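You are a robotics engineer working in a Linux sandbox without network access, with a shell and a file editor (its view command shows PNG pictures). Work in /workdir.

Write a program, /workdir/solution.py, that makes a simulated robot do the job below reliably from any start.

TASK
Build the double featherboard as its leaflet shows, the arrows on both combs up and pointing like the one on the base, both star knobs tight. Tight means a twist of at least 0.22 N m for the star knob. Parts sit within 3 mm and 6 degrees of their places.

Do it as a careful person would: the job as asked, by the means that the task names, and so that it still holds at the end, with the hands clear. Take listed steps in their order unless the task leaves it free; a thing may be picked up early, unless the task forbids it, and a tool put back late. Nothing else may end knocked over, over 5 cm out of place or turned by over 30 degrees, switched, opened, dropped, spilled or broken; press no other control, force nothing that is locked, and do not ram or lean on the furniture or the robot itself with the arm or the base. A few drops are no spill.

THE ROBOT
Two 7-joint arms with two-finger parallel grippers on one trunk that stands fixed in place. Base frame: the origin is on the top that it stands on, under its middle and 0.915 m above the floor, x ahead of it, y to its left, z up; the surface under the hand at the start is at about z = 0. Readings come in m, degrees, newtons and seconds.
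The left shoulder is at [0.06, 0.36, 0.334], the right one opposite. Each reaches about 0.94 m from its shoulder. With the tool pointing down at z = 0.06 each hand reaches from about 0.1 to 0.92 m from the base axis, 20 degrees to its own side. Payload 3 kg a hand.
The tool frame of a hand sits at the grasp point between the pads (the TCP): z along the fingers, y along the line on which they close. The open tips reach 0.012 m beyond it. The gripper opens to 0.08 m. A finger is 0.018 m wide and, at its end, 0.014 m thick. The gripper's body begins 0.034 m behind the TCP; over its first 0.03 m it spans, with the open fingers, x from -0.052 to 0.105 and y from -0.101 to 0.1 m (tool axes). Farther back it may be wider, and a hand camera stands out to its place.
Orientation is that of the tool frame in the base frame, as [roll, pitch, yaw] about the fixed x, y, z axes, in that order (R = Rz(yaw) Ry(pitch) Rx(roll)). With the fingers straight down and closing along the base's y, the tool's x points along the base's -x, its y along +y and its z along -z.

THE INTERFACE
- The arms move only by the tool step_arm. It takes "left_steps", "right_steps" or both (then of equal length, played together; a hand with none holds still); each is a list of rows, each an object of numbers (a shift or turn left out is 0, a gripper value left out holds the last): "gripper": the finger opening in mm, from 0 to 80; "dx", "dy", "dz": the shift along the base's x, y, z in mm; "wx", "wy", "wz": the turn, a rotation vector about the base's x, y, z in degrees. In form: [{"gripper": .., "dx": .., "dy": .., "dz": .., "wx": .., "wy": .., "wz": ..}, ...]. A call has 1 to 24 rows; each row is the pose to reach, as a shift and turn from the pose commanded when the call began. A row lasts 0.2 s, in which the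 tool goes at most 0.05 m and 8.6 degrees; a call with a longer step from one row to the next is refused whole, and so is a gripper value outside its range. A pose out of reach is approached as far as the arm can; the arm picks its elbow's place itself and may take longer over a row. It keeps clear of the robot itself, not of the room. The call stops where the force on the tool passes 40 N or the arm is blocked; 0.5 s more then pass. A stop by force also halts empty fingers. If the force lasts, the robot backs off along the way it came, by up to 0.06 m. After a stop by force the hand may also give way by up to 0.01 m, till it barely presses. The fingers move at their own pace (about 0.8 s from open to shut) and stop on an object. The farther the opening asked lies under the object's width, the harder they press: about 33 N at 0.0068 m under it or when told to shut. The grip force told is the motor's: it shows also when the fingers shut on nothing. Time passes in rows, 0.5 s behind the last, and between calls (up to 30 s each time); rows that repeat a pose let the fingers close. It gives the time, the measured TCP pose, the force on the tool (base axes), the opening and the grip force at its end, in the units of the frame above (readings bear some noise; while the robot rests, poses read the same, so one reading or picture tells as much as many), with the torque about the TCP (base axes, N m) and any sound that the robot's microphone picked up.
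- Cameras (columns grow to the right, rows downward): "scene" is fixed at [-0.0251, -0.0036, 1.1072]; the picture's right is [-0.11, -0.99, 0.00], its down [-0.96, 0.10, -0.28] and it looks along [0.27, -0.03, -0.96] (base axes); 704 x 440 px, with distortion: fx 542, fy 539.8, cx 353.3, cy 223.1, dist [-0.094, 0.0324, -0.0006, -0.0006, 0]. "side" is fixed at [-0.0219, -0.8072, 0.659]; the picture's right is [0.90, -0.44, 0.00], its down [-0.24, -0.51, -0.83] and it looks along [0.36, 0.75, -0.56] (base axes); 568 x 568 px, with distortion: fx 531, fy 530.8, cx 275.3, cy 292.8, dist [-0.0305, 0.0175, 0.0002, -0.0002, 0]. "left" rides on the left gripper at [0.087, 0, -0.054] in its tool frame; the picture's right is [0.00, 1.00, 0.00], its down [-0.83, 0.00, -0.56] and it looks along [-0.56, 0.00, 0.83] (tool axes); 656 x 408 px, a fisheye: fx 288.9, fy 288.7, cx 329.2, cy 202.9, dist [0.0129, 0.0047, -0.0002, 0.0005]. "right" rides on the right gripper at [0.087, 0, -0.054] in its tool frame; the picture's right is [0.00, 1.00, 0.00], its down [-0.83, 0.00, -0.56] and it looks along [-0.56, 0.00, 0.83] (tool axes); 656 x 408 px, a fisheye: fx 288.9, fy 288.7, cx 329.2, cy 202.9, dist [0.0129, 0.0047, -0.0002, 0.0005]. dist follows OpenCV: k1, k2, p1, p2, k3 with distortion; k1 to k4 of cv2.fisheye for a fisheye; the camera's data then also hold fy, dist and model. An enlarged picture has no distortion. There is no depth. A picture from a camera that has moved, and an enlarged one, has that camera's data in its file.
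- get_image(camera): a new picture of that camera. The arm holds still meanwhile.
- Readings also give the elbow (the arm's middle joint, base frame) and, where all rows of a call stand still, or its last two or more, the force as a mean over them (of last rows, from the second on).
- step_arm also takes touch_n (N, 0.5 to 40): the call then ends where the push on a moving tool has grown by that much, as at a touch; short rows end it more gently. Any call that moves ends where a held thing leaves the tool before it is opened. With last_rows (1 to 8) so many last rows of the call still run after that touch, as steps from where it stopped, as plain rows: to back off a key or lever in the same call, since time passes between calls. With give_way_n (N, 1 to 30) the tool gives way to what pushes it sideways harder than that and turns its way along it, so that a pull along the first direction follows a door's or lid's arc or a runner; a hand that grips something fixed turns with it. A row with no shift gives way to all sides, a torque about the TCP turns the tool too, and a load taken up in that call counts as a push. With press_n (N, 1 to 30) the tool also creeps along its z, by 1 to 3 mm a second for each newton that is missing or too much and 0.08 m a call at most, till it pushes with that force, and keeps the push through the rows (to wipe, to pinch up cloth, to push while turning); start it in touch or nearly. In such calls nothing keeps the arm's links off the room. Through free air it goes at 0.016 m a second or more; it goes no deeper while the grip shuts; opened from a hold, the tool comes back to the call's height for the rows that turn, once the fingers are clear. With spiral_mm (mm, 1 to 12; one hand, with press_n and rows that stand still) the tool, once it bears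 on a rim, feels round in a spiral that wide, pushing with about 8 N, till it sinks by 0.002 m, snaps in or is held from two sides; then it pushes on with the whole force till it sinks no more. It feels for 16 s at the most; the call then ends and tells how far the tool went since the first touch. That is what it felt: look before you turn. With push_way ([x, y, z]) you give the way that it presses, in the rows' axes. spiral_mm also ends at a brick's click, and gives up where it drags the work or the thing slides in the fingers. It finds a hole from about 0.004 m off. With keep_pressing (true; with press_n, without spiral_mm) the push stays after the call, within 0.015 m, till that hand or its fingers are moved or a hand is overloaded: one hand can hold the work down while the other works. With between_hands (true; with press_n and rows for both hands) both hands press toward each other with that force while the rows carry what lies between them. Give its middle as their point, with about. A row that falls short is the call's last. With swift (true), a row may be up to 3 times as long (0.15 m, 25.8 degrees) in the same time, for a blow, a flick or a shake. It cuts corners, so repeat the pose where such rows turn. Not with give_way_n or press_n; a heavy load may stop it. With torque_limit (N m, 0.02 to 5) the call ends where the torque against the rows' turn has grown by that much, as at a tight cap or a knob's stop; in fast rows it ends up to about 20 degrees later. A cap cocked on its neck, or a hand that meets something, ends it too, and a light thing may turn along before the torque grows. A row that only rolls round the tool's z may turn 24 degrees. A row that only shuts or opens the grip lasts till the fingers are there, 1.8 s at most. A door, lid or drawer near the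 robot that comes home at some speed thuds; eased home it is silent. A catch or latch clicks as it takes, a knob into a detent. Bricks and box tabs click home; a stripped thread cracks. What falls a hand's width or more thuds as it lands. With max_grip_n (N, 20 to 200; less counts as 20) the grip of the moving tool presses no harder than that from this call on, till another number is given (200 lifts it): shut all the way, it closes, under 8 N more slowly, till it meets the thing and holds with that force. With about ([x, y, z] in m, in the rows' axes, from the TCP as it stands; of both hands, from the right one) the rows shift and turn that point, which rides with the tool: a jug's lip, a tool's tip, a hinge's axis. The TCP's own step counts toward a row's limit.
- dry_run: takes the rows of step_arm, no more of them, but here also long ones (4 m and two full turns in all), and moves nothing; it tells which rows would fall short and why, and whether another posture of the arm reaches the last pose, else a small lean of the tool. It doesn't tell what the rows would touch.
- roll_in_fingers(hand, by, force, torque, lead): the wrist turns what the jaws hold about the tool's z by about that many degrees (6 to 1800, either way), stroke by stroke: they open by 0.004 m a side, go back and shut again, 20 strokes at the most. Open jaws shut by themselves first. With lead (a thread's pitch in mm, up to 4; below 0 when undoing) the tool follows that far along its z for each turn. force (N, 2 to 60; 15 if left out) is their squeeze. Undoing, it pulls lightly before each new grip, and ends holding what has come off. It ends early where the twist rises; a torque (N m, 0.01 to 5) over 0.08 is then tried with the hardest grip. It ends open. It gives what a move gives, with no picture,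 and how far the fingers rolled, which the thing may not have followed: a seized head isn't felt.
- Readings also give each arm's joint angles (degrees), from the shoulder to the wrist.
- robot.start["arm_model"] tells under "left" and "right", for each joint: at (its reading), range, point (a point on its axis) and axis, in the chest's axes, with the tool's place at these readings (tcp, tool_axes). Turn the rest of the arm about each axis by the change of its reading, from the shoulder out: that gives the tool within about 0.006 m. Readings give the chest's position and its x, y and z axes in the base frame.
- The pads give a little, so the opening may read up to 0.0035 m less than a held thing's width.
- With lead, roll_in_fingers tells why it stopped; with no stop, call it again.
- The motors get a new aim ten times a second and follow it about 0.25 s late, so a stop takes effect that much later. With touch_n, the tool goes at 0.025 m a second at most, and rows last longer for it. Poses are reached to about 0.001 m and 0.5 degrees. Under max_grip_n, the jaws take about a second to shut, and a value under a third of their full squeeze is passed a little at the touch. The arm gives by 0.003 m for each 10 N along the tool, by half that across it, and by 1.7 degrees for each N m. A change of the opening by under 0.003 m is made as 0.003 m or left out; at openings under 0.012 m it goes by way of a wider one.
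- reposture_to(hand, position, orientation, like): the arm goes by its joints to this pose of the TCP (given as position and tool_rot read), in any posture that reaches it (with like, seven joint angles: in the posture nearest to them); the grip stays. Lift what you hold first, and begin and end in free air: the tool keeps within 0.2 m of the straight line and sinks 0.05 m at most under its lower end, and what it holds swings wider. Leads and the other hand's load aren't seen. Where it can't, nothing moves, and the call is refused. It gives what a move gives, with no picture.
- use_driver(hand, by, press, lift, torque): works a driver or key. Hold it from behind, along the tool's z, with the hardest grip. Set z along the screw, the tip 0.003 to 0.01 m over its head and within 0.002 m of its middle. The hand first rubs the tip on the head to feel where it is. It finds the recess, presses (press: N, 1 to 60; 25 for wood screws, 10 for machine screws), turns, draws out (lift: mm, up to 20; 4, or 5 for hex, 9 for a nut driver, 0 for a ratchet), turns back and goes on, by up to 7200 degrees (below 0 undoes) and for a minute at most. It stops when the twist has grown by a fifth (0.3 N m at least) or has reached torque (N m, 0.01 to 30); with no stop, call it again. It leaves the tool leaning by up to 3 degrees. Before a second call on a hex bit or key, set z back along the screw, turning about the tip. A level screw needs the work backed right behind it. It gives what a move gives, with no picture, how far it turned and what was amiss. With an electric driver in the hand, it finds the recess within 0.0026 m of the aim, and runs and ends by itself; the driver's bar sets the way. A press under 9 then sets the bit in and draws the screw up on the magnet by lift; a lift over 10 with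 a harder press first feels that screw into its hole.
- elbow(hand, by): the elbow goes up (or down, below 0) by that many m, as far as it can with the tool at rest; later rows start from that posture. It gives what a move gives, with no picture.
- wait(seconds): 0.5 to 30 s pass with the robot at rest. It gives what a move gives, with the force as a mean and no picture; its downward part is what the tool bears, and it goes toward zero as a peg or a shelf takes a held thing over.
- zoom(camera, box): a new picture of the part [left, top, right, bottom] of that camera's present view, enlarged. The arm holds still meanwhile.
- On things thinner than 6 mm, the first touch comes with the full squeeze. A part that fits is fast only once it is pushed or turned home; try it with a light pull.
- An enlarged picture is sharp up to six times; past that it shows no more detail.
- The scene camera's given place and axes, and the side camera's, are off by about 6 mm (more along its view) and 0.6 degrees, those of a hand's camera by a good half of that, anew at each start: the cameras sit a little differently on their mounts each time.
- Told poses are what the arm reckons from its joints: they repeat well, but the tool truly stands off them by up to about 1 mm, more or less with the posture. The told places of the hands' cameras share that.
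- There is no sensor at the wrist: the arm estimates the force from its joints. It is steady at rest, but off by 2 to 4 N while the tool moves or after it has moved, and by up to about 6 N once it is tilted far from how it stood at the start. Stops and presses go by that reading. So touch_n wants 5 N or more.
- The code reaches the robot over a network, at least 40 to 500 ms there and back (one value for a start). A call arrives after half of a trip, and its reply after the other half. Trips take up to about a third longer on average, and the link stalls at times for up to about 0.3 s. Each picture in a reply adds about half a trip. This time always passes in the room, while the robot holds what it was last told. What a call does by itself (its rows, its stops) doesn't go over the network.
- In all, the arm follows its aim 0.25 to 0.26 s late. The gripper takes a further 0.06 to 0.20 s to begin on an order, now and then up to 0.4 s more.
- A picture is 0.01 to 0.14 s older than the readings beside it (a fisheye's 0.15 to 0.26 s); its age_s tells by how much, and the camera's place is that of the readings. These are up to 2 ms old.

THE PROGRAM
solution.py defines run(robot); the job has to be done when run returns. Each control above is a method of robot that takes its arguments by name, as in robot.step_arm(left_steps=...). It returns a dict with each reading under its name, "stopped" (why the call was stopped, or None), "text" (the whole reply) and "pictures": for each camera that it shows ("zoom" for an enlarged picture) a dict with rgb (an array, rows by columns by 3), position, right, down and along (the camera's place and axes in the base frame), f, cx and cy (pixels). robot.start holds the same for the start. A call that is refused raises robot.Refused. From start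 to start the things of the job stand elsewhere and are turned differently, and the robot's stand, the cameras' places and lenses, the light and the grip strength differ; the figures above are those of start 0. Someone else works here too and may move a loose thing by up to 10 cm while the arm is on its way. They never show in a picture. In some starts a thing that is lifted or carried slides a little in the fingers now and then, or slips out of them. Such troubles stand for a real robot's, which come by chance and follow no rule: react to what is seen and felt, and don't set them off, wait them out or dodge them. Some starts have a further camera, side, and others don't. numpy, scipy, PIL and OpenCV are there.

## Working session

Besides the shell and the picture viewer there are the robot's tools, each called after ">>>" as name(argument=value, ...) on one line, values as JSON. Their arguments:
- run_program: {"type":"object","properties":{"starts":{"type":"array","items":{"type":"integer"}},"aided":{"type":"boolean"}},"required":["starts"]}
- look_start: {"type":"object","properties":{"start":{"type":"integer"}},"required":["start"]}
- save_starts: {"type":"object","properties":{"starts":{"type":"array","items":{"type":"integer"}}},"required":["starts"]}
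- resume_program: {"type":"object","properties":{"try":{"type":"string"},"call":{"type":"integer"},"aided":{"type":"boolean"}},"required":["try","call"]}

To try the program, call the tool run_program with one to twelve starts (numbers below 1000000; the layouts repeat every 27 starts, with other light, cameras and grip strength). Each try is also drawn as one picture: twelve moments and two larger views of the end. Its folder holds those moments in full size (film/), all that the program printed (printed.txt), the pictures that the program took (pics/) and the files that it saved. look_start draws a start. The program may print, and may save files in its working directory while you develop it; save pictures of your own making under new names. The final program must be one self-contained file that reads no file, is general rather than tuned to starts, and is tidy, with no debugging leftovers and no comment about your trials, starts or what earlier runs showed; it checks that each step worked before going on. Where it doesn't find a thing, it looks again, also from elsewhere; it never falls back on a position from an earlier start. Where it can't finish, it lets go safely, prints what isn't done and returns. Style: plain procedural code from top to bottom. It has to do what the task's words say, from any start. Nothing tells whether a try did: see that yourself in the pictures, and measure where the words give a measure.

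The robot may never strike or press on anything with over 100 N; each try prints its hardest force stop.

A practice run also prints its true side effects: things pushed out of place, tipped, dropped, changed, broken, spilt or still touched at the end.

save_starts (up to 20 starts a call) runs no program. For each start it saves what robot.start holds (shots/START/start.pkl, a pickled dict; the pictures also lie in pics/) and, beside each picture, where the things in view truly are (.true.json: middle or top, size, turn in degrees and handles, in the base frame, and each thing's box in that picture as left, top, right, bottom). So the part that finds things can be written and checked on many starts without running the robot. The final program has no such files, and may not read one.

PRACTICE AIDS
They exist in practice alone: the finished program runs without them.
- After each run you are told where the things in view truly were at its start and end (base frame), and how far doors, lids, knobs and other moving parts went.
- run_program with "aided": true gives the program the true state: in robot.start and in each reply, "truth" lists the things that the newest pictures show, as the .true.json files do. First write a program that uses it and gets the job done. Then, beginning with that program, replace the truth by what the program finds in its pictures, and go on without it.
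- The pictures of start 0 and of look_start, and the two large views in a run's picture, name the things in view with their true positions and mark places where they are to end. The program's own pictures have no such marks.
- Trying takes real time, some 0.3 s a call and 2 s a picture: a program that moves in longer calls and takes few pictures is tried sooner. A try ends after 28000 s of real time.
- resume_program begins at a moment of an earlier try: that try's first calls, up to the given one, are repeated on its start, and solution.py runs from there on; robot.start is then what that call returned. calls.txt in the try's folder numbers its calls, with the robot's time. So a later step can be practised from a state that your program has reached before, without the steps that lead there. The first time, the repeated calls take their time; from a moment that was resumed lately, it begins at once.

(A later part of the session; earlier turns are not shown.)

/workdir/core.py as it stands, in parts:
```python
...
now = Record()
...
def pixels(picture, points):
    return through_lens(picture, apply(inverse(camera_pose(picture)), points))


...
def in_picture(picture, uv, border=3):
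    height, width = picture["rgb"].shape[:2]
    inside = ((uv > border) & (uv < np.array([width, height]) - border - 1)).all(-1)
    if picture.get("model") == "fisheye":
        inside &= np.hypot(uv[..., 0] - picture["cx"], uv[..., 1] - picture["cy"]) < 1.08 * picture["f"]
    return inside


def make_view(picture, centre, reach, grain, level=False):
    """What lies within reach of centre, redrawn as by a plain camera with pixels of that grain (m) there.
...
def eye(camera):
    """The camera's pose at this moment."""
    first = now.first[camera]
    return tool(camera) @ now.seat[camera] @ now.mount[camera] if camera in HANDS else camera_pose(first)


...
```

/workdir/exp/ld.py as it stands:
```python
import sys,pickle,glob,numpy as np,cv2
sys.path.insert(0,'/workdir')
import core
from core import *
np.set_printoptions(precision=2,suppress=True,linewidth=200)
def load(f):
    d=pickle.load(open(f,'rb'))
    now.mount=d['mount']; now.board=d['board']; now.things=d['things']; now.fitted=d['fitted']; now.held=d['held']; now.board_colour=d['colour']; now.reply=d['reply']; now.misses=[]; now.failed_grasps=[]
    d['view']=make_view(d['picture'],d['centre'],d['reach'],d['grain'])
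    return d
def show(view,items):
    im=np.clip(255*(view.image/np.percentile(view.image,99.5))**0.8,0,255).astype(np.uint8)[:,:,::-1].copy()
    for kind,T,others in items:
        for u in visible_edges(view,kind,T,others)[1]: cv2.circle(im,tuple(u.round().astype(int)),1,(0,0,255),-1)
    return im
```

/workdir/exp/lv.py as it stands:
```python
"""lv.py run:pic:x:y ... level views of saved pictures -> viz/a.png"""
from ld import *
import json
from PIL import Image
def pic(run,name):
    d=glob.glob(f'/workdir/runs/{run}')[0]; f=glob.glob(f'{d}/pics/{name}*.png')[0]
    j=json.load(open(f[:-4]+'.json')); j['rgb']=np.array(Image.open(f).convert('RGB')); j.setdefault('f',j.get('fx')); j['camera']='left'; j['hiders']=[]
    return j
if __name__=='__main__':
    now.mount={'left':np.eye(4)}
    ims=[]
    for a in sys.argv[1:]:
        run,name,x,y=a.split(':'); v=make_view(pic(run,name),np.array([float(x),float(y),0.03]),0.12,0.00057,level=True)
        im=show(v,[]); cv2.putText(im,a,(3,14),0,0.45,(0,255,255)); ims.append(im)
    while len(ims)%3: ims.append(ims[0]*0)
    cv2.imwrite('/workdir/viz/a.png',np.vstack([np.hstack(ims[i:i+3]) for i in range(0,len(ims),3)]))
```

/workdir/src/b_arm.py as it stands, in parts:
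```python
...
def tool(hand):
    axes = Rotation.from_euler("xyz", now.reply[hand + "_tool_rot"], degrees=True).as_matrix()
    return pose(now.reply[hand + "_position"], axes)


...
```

View /workdir/viz/a.png

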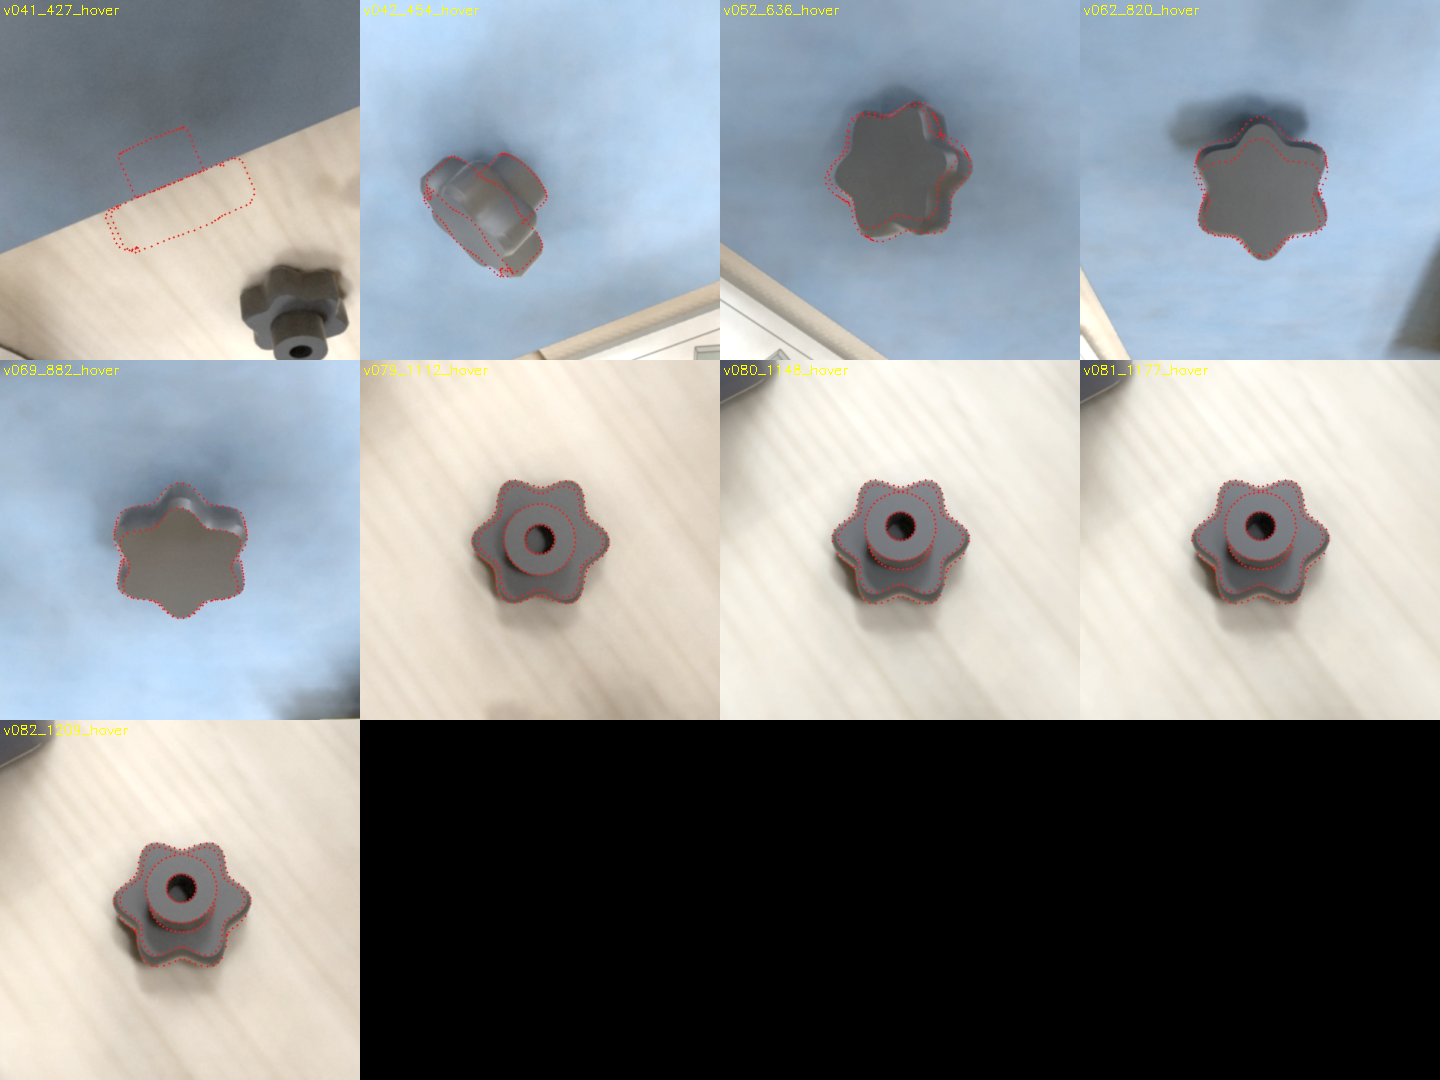

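View /workdir/runs/036_start128/film.png

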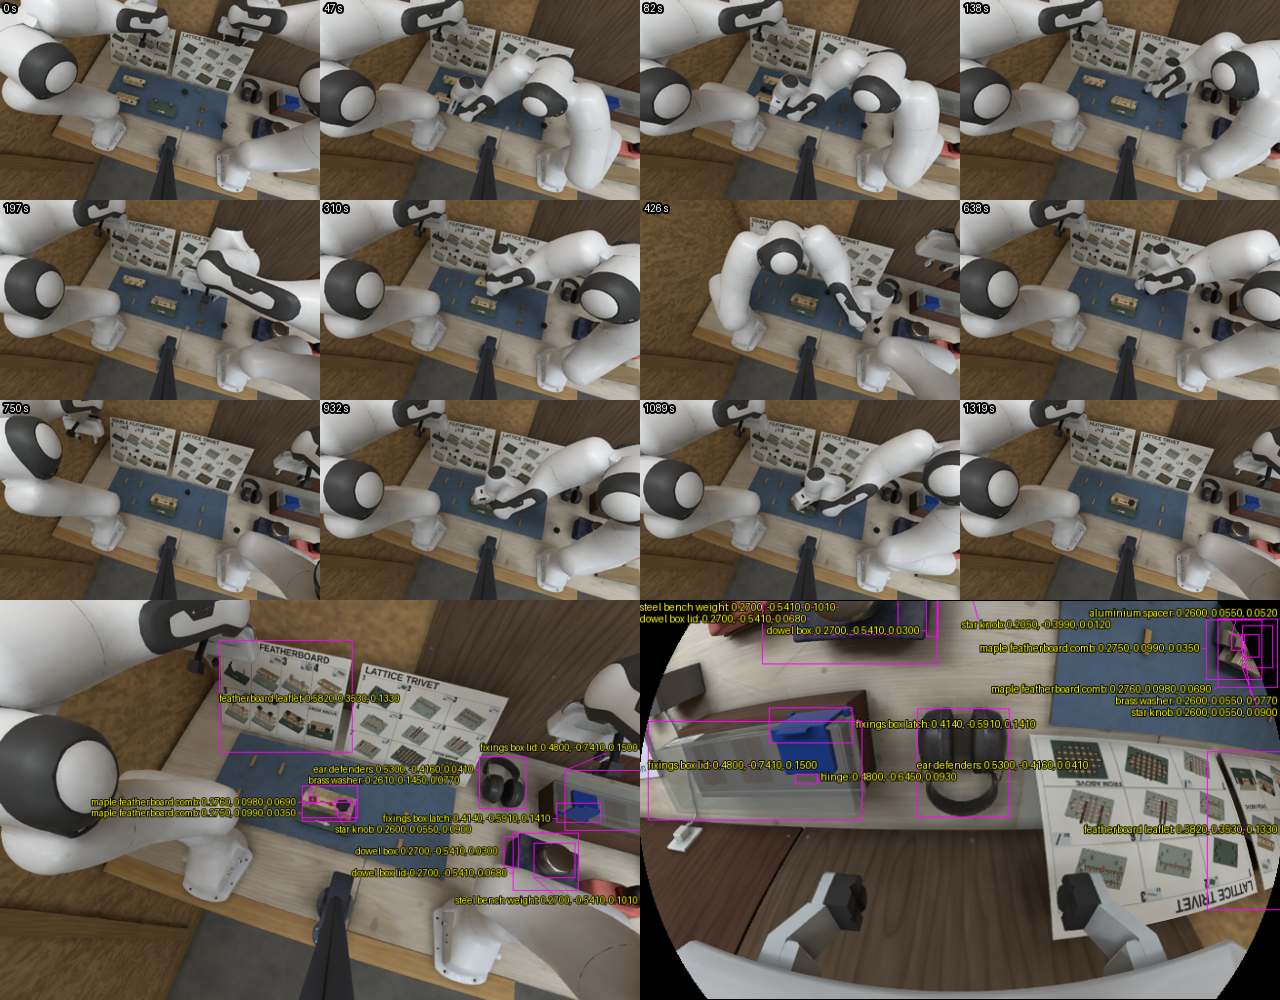

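```bash
cd /workdir/exp; export OMP_NUM_THREADS=1; cat > k5.py <<'EOF'
from lv import *
import os
run=sys.argv[1]; c=np.array([float(sys.argv[2]),float(sys.argv[3]),0.024]); now.mount={'left':np.eye(4)}
ims=[]; last=None
for f in sorted(glob.glob(f'/workdir/runs/{run}/pics/*.png')):
    n=os.path.basename(f)[:-4]
    if int(n.split('_')[0])>int(sys.argv[4]): break
    p=pic(run,n)
    if not in_picture(p,pixels(p,c[None]),8).all() or (c-p['position'])@p['along']<0.02: continue
    if last is not None and np.linalg.norm(last-p['position'])<0.003: continue
    last=np.array(p['position'])
    im=show(make_view(p,c,0.05,0.0005),[]); cv2.putText(im,n,(3,14),0,0.45,(0,255,255)); ims.append(im)
while len(ims)%7: ims.append(ims[0]*0)
cv2.imwrite('/workdir/viz/a.png',np.vstack([np.hstack(ims[i:i+7]) for i in range(0,len(ims),7)]))
EOF
python3 k5.py 036_start128 0.39 -0.008 330; grep -n "zoom\|get_image" ../runs/036_start128/calls.txt | awk '{printf "%s:%s ", $1,$2}' | sed 's/[0-9]*:\([0-9]*:\)/\1/g' | cut -c1-900
```

```text
4:6.4 5:8.1 6:9.9 7:11.3 8:11.8 9:12.2 10:13.2 11:14.6 15:21.8 16:22.0 17:24.8 18:26.9 19:30.5 24:39.7 39:59.9 40:60.0 41:62.5 42:63.0 43:63.5 44:63.8 45:65.9 50:78.0 63:102.2 64:103.0 74:118.5 75:118.9 79:123.4 80:123.9 83:130.2 94:145.3 95:145.7 107:161.8 108:162.2 114:173.2 130:197.1 131:197.3 132:199.1 133:203.1 134:204.6 137:208.1 138:208.5 139:208.8 145:220.4 157:237.7 158:238.2 172:256.2 173:256.7 177:267.3 192:292.0 203:310.4 204:310.8 214:323.9 215:324.4 219:328.4 220:328.9 226:339.0 240:359.5 241:360.2 255:378.1 256:378.5 259:384.0 272:403.1 273:403.5 284:415.8 285:416.3 291:426.9 298:436.8 299:437.0 300:439.1 301:441.4 302:445.1 305:454.5 309:459.4 310:459.6 311:460.0 312:465.0 313:466.5 314:466.9 319:477.3 320:477.8 321:478.4 322:478.9 325:496.2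 326:496.4 327:496.8 328:499.7 329:502.9 330:507.5 334:515.8 335:516.0 336:519.0 337:520.2 338:524.9 342:532.8 343:533.0 344:533.4 34
```

View /workdir/viz/a.png

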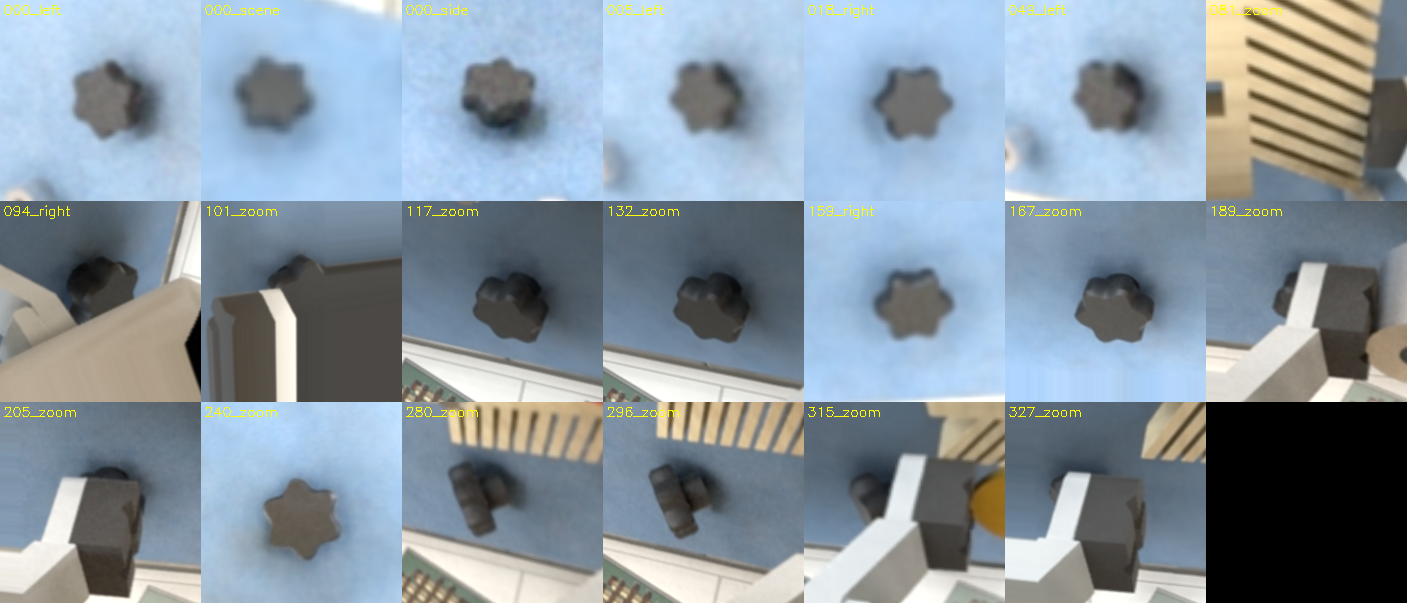

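```bash
cd /workdir; wc -l src/*.py; cat src/a_head.py src/a_zdbg.py src/b_arm.py
```

```text
   110 src/a_head.py
    15 src/a_zdbg.py
   401 src/b_arm.py
   121 src/c_shapes.py
   253 src/d_see.py
    50 src/e_room.py
    60 src/f_look.py
   308 src/g_find.py
   304 src/h_plan.py
   178 src/i_hand.py
   301 src/j_fit.py
   181 src/k_run.py
  2282 total
"""Builds the double featherboard: comb, two spacers, comb, two washers, two star knobs."""
import itertools
from types import SimpleNamespace as Record

import cv2
import numpy as np
from scipy import ndimage
from scipy.spatial.transform import Rotation

HANDS = ("left", "right")
UP = np.array([0.0, 0.0, 1.0])

# What the program knows at the moment: the robot, its last reply and the things it has seen.
now = Record()


class Trouble(Exception):
    """A step did not go as planned."""


class Refusal(Trouble):
    """The robot did not take a call."""


class NoRoom(Trouble):
    """No hand can get its fingers round a part."""


class DeadEnd(Exception):
    """The job cannot be finished."""


# ---------------------------------------------------------------- geometry

def turn(axis, degrees):
    return Rotation.from_rotvec(unit(axis) * np.radians(degrees)).as_matrix()


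def unit(v):
    v = np.asarray(v, float)
    return v / np.maximum(np.linalg.norm(v, axis=-1, keepdims=True), 1e-12)


def pose(position=(0, 0, 0), axes=np.eye(3)):
    T = np.eye(4)
    T[:3, :3], T[:3, 3] = axes, position
    return T


def inverse(T):
    return pose(-T[:3, :3].T @ T[:3, 3], T[:3, :3].T)


def apply(T, points):
    return np.asarray(points, float) @ T[:3, :3].T + T[:3, 3]


def shifted(T, by):
    return pose(T[:3, 3] + by, T[:3, :3])


def nudge(step):
    """The pose for a small step: three shifts, then a rotation vector in radians."""
    return pose(step[:3], Rotation.from_rotvec(step[3:]).as_matrix())


def angle(a, b):
    return np.degrees(np.arccos(np.clip(unit(a) @ unit(b), -1, 1)))


def heading(v):
    return np.degrees(np.arctan2(v[1], v[0]))


def turn_between(a, b):
    """By how many degrees two poses are turned against each other."""
    return np.degrees(Rotation.from_matrix(a[:3, :3] @ b[:3, :3].T).magnitude())


def is_close(a, b):
    return np.linalg.norm(a[:3, 3] - b[:3, 3]) < 0.03 and turn_between(a, b) < 32


def swing(a, b):
    """The shortest turn that takes direction a to b."""
    return turn(np.cross(a, b) + [1e-9, 0, 0], angle(a, b))


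def upright(axes):
    return swing(axes[:, 2], UP) @ axes


def tool_axes(yaw, lean=0.0):
    """Fingers down. At yaw 0 the camera is on the robot's side; a lean above 0 lowers it."""
    return turn(UP, yaw) @ np.diag([-1.0, 1.0, -1.0]) @ turn([0, 1, 0], -lean)


def block(centre, size, axes=np.eye(3)):
    return pose(centre, axes), np.asarray(size, float) / 2


def distance_to_blocks(points, blocks):
    """For each point, its distance to the nearest block (below 0 inside one)."""
    least = np.full(points.shape[:-1], 9.0)
    for T, half in blocks:
        d = np.abs((points - T[:3, 3]) @ T[:3, :3]) - half
        outside = np.sqrt((np.maximum(d, 0) ** 2).sum(-1))
        least = np.minimum(least, outside + np.minimum(d.max(-1), 0))
    return least

import sys, time, pickle  #DBG
np.set_printoptions(precision=4, suppress=True, linewidth=200)  #DBG
import builtins  #DBG
def log(*a):  #DBG
    with open('log.txt', 'a') as f: builtins.print(*a, file=f)  #DBG
def print(*a, **k): log(*a); builtins.print(*a, **k)  #DBG
def dbg(*a):  #DBG
    log(f"[{now.reply['time_s']:.0f}]", *[np.round(x, 4 if np.abs(x).max() < 0.7 and x.size == 3 and False else (1 if np.abs(x).max() > 0.7 else 4)) if isinstance(x, np.ndarray) else x for x in a])  #DBG
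def draw(view, items, name):  #DBG
    now.drawn = getattr(now, 'drawn', 0) + 1  #DBG
    im = np.clip(255 * (view.image / np.percentile(view.image, 99.5)) ** 0.8, 0, 255).astype(np.uint8)[:, :, ::-1].copy()  #DBG
    for kind, T, others in items:  #DBG
        for u in visible_edges(view, kind, T, others)[1]: cv2.circle(im, tuple(u.round().astype(int)), 1, (0, 0, 255), -1)  #DBG
    cv2.imwrite(f"v{now.drawn:03d}_{now.reply['time_s']:.0f}_{name}.jpg", im)  #DBG
    pickle.dump(dict(picture=view.picture, items=items, mount=now.mount, board=now.board, things=now.things, fitted=now.fitted, held=now.held, colour=now.board_colour, reply={k: v for k, v in now.reply.items() if k != 'pictures'}, centre=on_plane(view, [view.half, view.half], middle_of(items[0][0], items[0][1]), view.T[:3, 2]), reach=view.half * view.grain, grain=view.grain), open(f"v{now.drawn:03d}_{now.reply['time_s']:.0f}_{name}.pkl", 'wb'))  #DBG

# ---------------------------------------------------------------- the arms

SHOULDER = {"left": np.array([0.06, 0.36, 0.334]), "right": np.array([0.06, -0.36, 0.334])}
MIRROR = {"left": -1.0, "right": 1.0}
JOINT_LOW = np.array([-164.0, -99, -164, 6, -164, -33, -209])
JOINT_HIGH = np.array([164.0, 99, 164, 174, 164, 179, 119])
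JOINT_WEIGHT = np.array([1.0, 1.0, 0.8, 1.0, 0.7, 0.7, 0.3])
UPPER_ARM = np.array([0.0825, 0, 0.316])
FOREARM = np.array([-0.0825, 0, 0.384])
WRIST = np.array([-0.088, 0, 0.207])
FINGERTIP, WIDEST = 0.012, 0.08

# Balls that cover the links: frame, x, y, z, radius. The first six stay near the shoulder.
LINK_BALLS = np.array(
    [[0, 0, y, 0, 0.07] for y in (-0.065, 0.065)]
    + [[1, 0, 0, z, 0.07] for z in (0.06, 0.13, 0.2)] + [[1, 0.03, 0, 0.26, 0.075]]
    + [[2, 0, y, 0, 0.068] for y in (-0.055, 0.055)]
    + [[2, -0.05, 0, 0.05, 0.08], [2, -0.0825, 0, 0.11, 0.07], [2, -0.0825, 0, 0.17, 0.07]]
    + [[3, 0, y, z, 0.055] for y in (-0.06, 0.06) for z in (-0.15, -0.075, 0)]
    + [[4, 0, 0, 0, 0.06], [4, -0.045, 0, 0, 0.06], [4, -0.088, 0, -0.025, 0.058], [4, -0.088, 0, 0.03, 0.058]])
PALM = np.array([[0, 0, -0.125, 0.048]])


def hand_balls(opening):
    """Balls that cover the gripper, in the tool frame: x, y, z, radius."""
    balls = [[0, 0, -0.125, 0.048], [0.05, 0, -0.085, 0.012], [-0.041, 0, -0.072, 0.017]]
    balls += [[0.092, y, -0.066, 0.017] for y in (-0.007, 0.007)]
    balls += [[x, y, -0.05, 0.005] for x in (-0.048, -0.035) for y in (-0.012, 0, 0.012)]
    balls += [[x, y, -0.125, 0.024] for x in (-0.02, 0.02) for y in (-0.068, 0.068)]
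    balls += [[0, y, z, r] for y in (-0.072, -0.036, 0, 0.036, 0.072) for z, r in ((-0.085, 0.03), (-0.06, 0.027))]
    balls += [[x, y, -0.043, 0.009] for x in (-0.011, 0.011) for y in np.linspace(-0.092, 0.092, 11)]
    for side in (-1, 1):
        balls += [[x, side * (opening / 2 + y), z, 0.003] for x in (-0.006, 0.006)
                  for y in (0.003, 0.011) for z in (-0.003, FINGERTIP - 0.003)]
        balls += [[0, side * (opening / 2 + 0.013), -0.012, 0.009], [0, side * (opening / 2 + 0.018), -0.026, 0.011]]
    return np.array(balls)


def about_z(a):
    c, s, o = np.cos(a), np.sin(a), np.zeros_like(a)
    return np.stack([c, -s, o, s, c, o, o, o, o + 1], -1).reshape(-1, 3, 3)


def about_y(a):
    c, s, o = np.cos(a), np.sin(a), np.zeros_like(a)
    return np.stack([c, o, s, o, o + 1, o, -s, o, c], -1).reshape(-1, 3, 3)


def link_frames(hand, postures):
    """Origins and axes of shoulder, upper arm, elbow, forearm, wrist and tool for each posture."""
    q, m = np.radians(np.atleast_2d(postures)), MIRROR[hand]
    R0 = about_z(m * q[:, 0])
    R1 = R0 @ about_y(q[:, 1]) @ about_z(m * q[:, 2])
    R2 = R1 @ about_y(q[:, 3])
    R3 = R2 @ about_z(m * q[:, 4])
    R4 = R3 @ about_y(q[:, 5])
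    R5 = R4 @ about_z(m * q[:, 6])
    shoulder = np.tile(SHOULDER[hand], (len(q), 1))
    elbow = shoulder + R1 @ UPPER_ARM
    wrist = elbow + R2 @ FOREARM
    return (np.stack([shoulder, shoulder, elbow, wrist, wrist, wrist + R4 @ WRIST], 1),
            np.stack([R0, R1, R2, R3, R4, R5], 1))


def tool_at(hand, posture):
    origins, axes = link_frames(hand, posture)
    return pose(origins[0, 5], axes[0, 5])


def postures_for(hand, T, margin=3.0, step=1.5):
    """All postures that put the tool at T, solved in closed form for each angle of the last joint."""
    m = MIRROR[hand]
    q7 = np.radians(np.arange(JOINT_LOW[6], JOINT_HIGH[6], step))
    R4 = T[:3, :3] @ about_z(-m * q7)
    reach = T[:3, 3] - R4 @ WRIST - SHOULDER[hand]
    a, b = np.linalg.norm(UPPER_ARM), np.linalg.norm(FOREARM)
    bend = ((reach ** 2).sum(1) - a * a - b * b) / (2 * a * b)
    q4 = np.arccos(np.clip(bend, -1, 1)) + np.arcsin(UPPER_ARM[0] / a) - np.arcsin(FOREARM[0] / b)
    in_forearm = about_y(-q4) @ UPPER_ARM + FOREARM
    in_wrist = np.einsum("nji,nj->ni", R4, reach)
    sine = -in_wrist[:, 1] / in_forearm[:, 0]
    ok = (np.abs(bend) < 0.97) & (np.abs(sine) < 1)
    q7, q4, in_forearm, in_wrist, sine, R4 = (v[ok] for v in (q7, q4, in_forearm, in_wrist, sine, R4))
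    found = []
    for q5 in (np.arcsin(sine), np.pi - np.arcsin(sine)):
        q6 = np.arctan2(np.cos(q5) * in_forearm[:, 0], in_forearm[:, 2]) - np.arctan2(in_wrist[:, 0], in_wrist[:, 2])
        R1 = R4 @ about_y(-q6) @ about_z(-q5) @ about_y(-q4)
        for s in (1, -1):
            q1 = np.arctan2(s * R1[:, 1, 2], s * R1[:, 0, 2])
            q2 = s * np.arccos(np.clip(R1[:, 2, 2], -1, 1))
            q3 = np.arctan2(s * R1[:, 2, 1], -s * R1[:, 2, 0])
            found.append(np.stack([m * q1, q2, m * q3, q4, m * q5, q6, q7], 1))
    middle = (JOINT_LOW + JOINT_HIGH) / 2
    q = (np.degrees(np.concatenate(found)) - middle + 180) % 360 - 180 + middle
    return q[((q > JOINT_LOW + margin) & (q < JOINT_HIGH - margin)).all(1)]


def arm_balls(hand, postures, tool_balls):
    """Centres (posture, ball, xyz) and radii of the balls on the links, then of those on the tool."""
    origins, axes = link_frames(hand, postures)
    balls = np.vstack([LINK_BALLS, np.c_[np.full(len(tool_balls), 5), tool_balls]])
    frame = balls[:, 0].astype(int)
    return origins[:, frame] + np.einsum("nbij,bj->nbi", axes[:, frame], balls[:, 1:4]), balls[:, 4]


def other(hand):
    return HANDS[1 - HANDS.index(hand)]


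def column_gap(hand, points):
    """Distance from points to the space round an arm's column that the robot does not go into."""
    aside = np.linalg.norm(points[..., :2] - SHOULDER[hand][:2], axis=-1)
    return np.hypot(aside, np.maximum(points[..., 2] - 0.35, 0)) - np.interp(points[..., 2], [0.14, 0.25], [0.104, 0.112])


def ball_gaps(centres, their_centres, their_radii):
    """For each centre, its distance to the nearest of those balls."""
    square = (centres ** 2).sum(-1)[..., None] + (their_centres ** 2).sum(-1) - 2 * centres @ their_centres.T
    return (np.sqrt(np.maximum(square, 0)) - their_radii).min(-1)


def arm_cover(hand, posture):
    """Centres and radii of the balls that cover an arm in that posture, with its hand as it is."""
    centres, radii = arm_balls(hand, posture, tool_cover(hand))
    return centres[0], radii


def arm_clearance(hand, postures, tool_balls, blocks, other_arm=None):
    """For each posture, the room that its links and that its tool have, as two arrays."""
    centres, radii = arm_balls(hand, postures, tool_balls)
    gap = np.minimum(distance_to_blocks(centres, blocks), column_gap(other(hand), centres))
    n = len(LINK_BALLS)
    gap[:, 11:] = np.minimum(gap[:, 11:], column_gap(hand, centres[:, 11:]))
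    if other_arm is not None:
        gap = np.minimum(gap, ball_gaps(centres, *other_arm) - 0.025)
    own = np.linalg.norm(centres[:, n:, None] - centres[:, None, :6], axis=-1) - radii[:6]
    gap[:, n:] = np.minimum(gap[:, n:], own.min(-1))
    gap -= radii
    return gap[:, :n].min(1), gap[:, n:].min(1)


def tool_clearance(poses, tool_balls, blocks):
    """For each pose, the room that the tool has there."""
    centres = np.array([apply(T, tool_balls[:, :3]) for T in poses])
    gap = np.minimum(distance_to_blocks(centres, blocks), np.minimum(*(column_gap(hand, centres) for hand in HANDS)))
    return (gap - tool_balls[:, 3]).min(1)


def posture_cost(hand, postures):
    """Low for easy postures: the elbow high, the wrist unflipped, the joints far from their limits."""
    slack = np.minimum(postures - JOINT_LOW, JOINT_HIGH - postures)
    elbow = link_frames(hand, postures)[0][:, 2]
    return (4 * np.maximum(0, 15 - slack).sum(1) + 600 * np.maximum(0, 0.58 - elbow[:, 2])
            + 0.25 * np.abs(postures[:, [0, 2, 4]]).sum(1))


def joint_distance(a, b):
    return np.linalg.norm((a - b) * JOINT_WEIGHT, axis=-1)


def best_posture(hand, stations, blocks, near, other_arm=None):
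    """The easiest posture at the first pose from which the arm can go on through the further ones.

    Returns its cost and the posture, or None if there is none.
    """
    chain = [postures_for(hand, stations[0])]
    for T in stations[1:]:
        further = postures_for(hand, T, margin=2.0)
        if not len(further) or not len(chain[0]):
            return None
        apart = joint_distance(chain[-1][:, None], further[None])
        chain.append(further[apart.argmin(1)])
        chain = [q[apart.min(1) < 40] for q in chain]
    if not len(chain[0]):
        return None
    change = joint_distance(chain[0], near)
    cost = np.mean([posture_cost(hand, q) for q in chain], 0)
    cost += 2.0 * change - 70 if is_close(tool_at(hand, near), stations[0]) else 0.4 * change
    order = np.argsort(cost)
    for batch in (order[:24:4], order[24::8]):
        if len(batch):
            links, wrist = arm_clearance(hand, np.concatenate([q[batch] for q in chain]), PALM, blocks, other_arm)
            room = np.minimum(links, wrist + 0.01).reshape(len(chain), -1).min(0)
            total = np.where(room > 0.012, cost[batch] + 2000 * np.maximum(0, 0.04 - room), np.inf)
            if np.isfinite(total.min()):
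                return total.min(), chain[0][batch[total.argmin()]]
    return None


# ---------------------------------------------------------------- moving

def command(name, **arguments):
    """Calls the robot and sees to it that the hands still have what they held. Returns why it stopped early, or None."""
    try:
        now.reply = getattr(now.robot, name)(**arguments)
    except now.robot.Refused as refusal:
        raise Refusal(f"{name} was refused: {refusal}")
    now.is_still = name == "wait"
    if now.reply['time_s'] > 3000: raise SystemExit('too long')  #DBG
    if now.reply['stopped'] and 'as much as was asked' not in now.reply['stopped']: dbg('STOP', name, now.reply['stopped'][:150])  #DBG
    for hand, grip in now.held.items():
        if grip and opening(hand) < grip.width - 0.007:
            now.held[hand], now.spot = None, apply(tool(hand) @ grip.T, SHAPES[grip.kind].middle)
            raise Trouble(f"a {grip.kind} slipped out of the {hand} hand")
    return now.reply["stopped"]


def play(hand, rows, **options):
    """Plays rows with one hand. Returns why they stopped early, or None."""
    return command("step_arm", **{hand + "_steps": rows}, **options)


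def settle():
    """Lets the arms come to rest: they creep on after a move, and a picture is older than the readings beside it."""
    if not now.is_still:
        was = [tool(hand) for hand in HANDS]  #DBG
        command("wait", seconds=0.5)
        now.crept = getattr(now, 'crept', []) + [max((round(1000 * float(np.linalg.norm(tool(hand)[:3, 3] - T[:3, 3])), 1), round(float(turn_between(tool(hand), T)), 1)) for hand, T in zip(HANDS, was))]  #DBG


def joints(hand):
    return np.array(now.reply[hand + "_joint angles"], float)


def tool(hand):
    axes = Rotation.from_euler("xyz", now.reply[hand + "_tool_rot"], degrees=True).as_matrix()
    return pose(now.reply[hand + "_position"], axes)


def opening(hand):
    return now.reply[hand + "_opening"]


def twist(hand):
    return now.reply[hand + "_torque"][2]


def cover_with(grip):
    cover = SHAPES[grip.kind].balls
    return np.vstack([hand_balls(grip.width), np.c_[apply(grip.T, cover[:, :3]), cover[:, 3]]])


def tool_cover(hand):
    """Balls that cover the gripper and what it holds."""
    return cover_with(now.held[hand]) if now.held[hand] else hand_balls(opening(hand))


def leg_is_free(hand, a, b, balls, blocks, other_arm, ends):
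    """Whether the straight way between two postures is clear; near the ends it may be as tight as there."""
    way = np.linspace(a, b, int(joint_distance(a, b) / 2.5) + 3)
    links, tool_gap = arm_clearance(hand, way, balls, blocks, other_arm)
    tcp = link_frames(hand, way)[0][:, 5]
    need_links, need_tool = np.full(len(way), 0.015), np.full(len(way), 0.025)
    for posture, link_room, tool_room in ends:
        away = joint_distance(way, posture)
        need_links = np.minimum(need_links, link_room - 0.003 + 0.0002 * away)
        need_tool = np.minimum(need_tool, tool_room - 0.002 + 0.0004 * away)
    return (links > need_links).all() and (tool_gap > need_tool).all() and tcp[:, 2].max() < 0.62


def raised(hand, posture, by):
    options = postures_for(hand, shifted(tool_at(hand, posture), by))
    return options[[joint_distance(options, posture).argmin()]] if len(options) else np.empty((0, 7))


def plan_way(hand, goal):
    """Postures that lead from the present one to the goal, found by growing a tree from each end."""
    start, around = joints(hand), (tool_cover(hand), obstacles(), arm_cover(other(hand), joints(other(hand))))
    ends = [(q, *(gap[0] for gap in arm_clearance(hand, q, *around))) for q in (start, goal)]
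    if min(ends[1][1:]) < 0.002:
        raise Trouble(f"the {hand} arm has no room where it is to go")

    def free(a, b):
        return leg_is_free(hand, a, b, *around, ends)

    if free(start, goal):
        return [goal]
    trees = [[[start]], [[goal]]]
    tries = [(side, q) for lift in (0.05, 0.1, 0.18) for side in (0, 1) for q in raised(hand, trees[side][0][0], lift * UP)]
    for k in range(400):
        spread = (12 + k / 8) / JOINT_WEIGHT ** 0.5
        q = start + (goal - start) * now.random.random() + now.random.normal(size=7) * spread
        tries.append((k % 2, np.clip(q, JOINT_LOW + 5, JOINT_HIGH - 5)))
    for side, q in tries:
        if min(gap[0] for gap in arm_clearance(hand, q, *around)) < 0.015:
            continue
        branch = min(trees[side], key=lambda way: joint_distance(way[-1], q))
        if not free(branch[-1], q):
            continue
        trees[side].append(branch + [q])
        for meeting in sorted(trees[1 - side], key=lambda way: joint_distance(way[-1], q))[:3]:
            if free(q, meeting[-1]):
                way = (branch + [q] + meeting[::-1])[::1 - 2 * side]
                short = [0]
                while short[-1] < len(way) - 1:
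                    i = short[-1]
                    short.append(next(j for j in range(len(way) - 1, i, -1) if j == i + 1 or free(way[i], way[j])))
                return [way[i] for i in short[1:]]
    raise Trouble(f"the {hand} arm finds no clear way")


def split_leg(hand, a, b):
    """Cuts a leg into pieces in which the tool stays near the straight line and hardly sinks."""
    tcp = link_frames(hand, np.linspace(a, b, 11))[0][:, 5]
    stray = np.linalg.norm(tcp - np.linspace(tcp[0], tcp[-1], 11), axis=1).max()
    sink = min(tcp[0, 2], tcp[-1, 2]) - tcp[:, 2].min()
    if stray < 0.1 and sink < 0.025:
        return [b]
    return split_leg(hand, a, (a + b) / 2) + split_leg(hand, (a + b) / 2, b)


def reposture(hand, posture):
    """Goes by the joints to a posture; a way that the robot refuses as a whole is taken in halves."""
    T, start = tool_at(hand, posture), joints(hand)
    angles = Rotation.from_matrix(T[:3, :3]).as_euler("xyz", degrees=True)
    try:
        stopped = command("reposture_to", hand=hand, position=T[:3, 3].tolist(), orientation=angles.tolist(), like=posture.tolist())
    except Refusal:
        if joint_distance(start, posture) < 12:
            raise
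        reposture(hand, (start + posture) / 2)
        reposture(hand, posture)
    else:
        if stopped:
            raise Trouble(stopped)


def follow_way(hand, posture):
    if joint_distance(joints(hand), posture) > 1:
        for goal in plan_way(hand, posture):
            for q in split_leg(hand, joints(hand), goal):
                reposture(hand, q)


def arms_gap(hand, way, other_posture):
    """How near an arm that goes through these postures comes to the other one."""
    centres, radii = arm_balls(hand, way, tool_cover(hand))
    return (ball_gaps(centres, *arm_cover(other(hand), other_posture)) - radii).min()


def park(hand, others_way=None):
    """Puts the hand high up on its own side, as clear as can be of the postures that the other arm is to go through."""
    blocks, side, options = obstacles(), -MIRROR[hand], []
    other_arm = arm_cover(other(hand), joints(other(hand)))
    way = joints(other(hand)) if others_way is None else others_way
    for z, y, x in itertools.product((0.36, 0.5), (0.42, 0.54, 0.66, 0.33), (0.42, 0.33)):
        T = pose([x, side * y, z], tool_axes(side * 60 * (y > 0.6)))
        has_room = tool_clearance([T], tool_cover(hand), blocks)[0] > 0.03
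        found = has_room and best_posture(hand, [T], blocks, joints(hand), other_arm)
        if found:
            options.append((arms_gap(other(hand), way, found[1]), found[1]))
            if options[-1][0] > 0.08:
                break
    if options:
        follow_way(hand, max(options, key=lambda option: option[0])[1])


def travel(hand, posture):
    """Takes the arm through free air to a posture; the other arm makes room if it holds nothing."""
    way = np.linspace(joints(hand), posture, 12)
    if not now.held[other(hand)] and arms_gap(hand, way, joints(other(hand))) < 0.07:
        park(other(hand), way)
    follow_way(hand, posture)


def slide(hand, T, stride=0.02, rest=0, **options):
    """Moves the tool to T on a straight line. Returns why it stopped early, or None."""
    while True:
        here = tool(hand)
        shift = T[:3, 3] - here[:3, 3]
        spin = Rotation.from_matrix(T[:3, :3] @ here[:3, :3].T).as_rotvec(degrees=True)
        count = int(max(np.linalg.norm(shift) / stride, np.linalg.norm(spin) / 6)) + 1
        shares = [min(1.0, k / count) for k in range(1, count + rest + 1)][:24]
        rows = [dict(zip(("dx", "dy", "dz", "wx", "wy", "wz"), (np.r_[1000 * shift, spin] * s).tolist())) for s in shares]
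        stopped = play(hand, rows, **options)
        to_go = np.linalg.norm(tool(hand)[:3, 3] - T[:3, 3])
        if stopped or count <= 24 and to_go < 0.005:
            return stopped
        if to_go > max(0.005, np.linalg.norm(shift) - 0.003):
            return "the arm fell short"


def glide(hand, T, **options):
    """Moves the tool to T on a straight line on which nothing should stop it."""
    stopped = slide(hand, T, **options)
    if stopped:
        raise Trouble(stopped)


def roll(hand, degrees):
    """Turns a hand that points down about its own axis, anticlockwise as seen from above."""
    count = int(abs(degrees) / 20) + 1
    stopped = play(hand, [{"wz": float(degrees * k / count)} for k in range(1, count + 1)])
    if stopped:
        raise Trouble(stopped)


def set_grip(hand, width, force=200):
    if width == 0 or abs(min(width, WIDEST) - opening(hand)) > 0.002:
        play(hand, [{"gripper": 1000 * float(min(width, WIDEST))}], max_grip_n=force)
```

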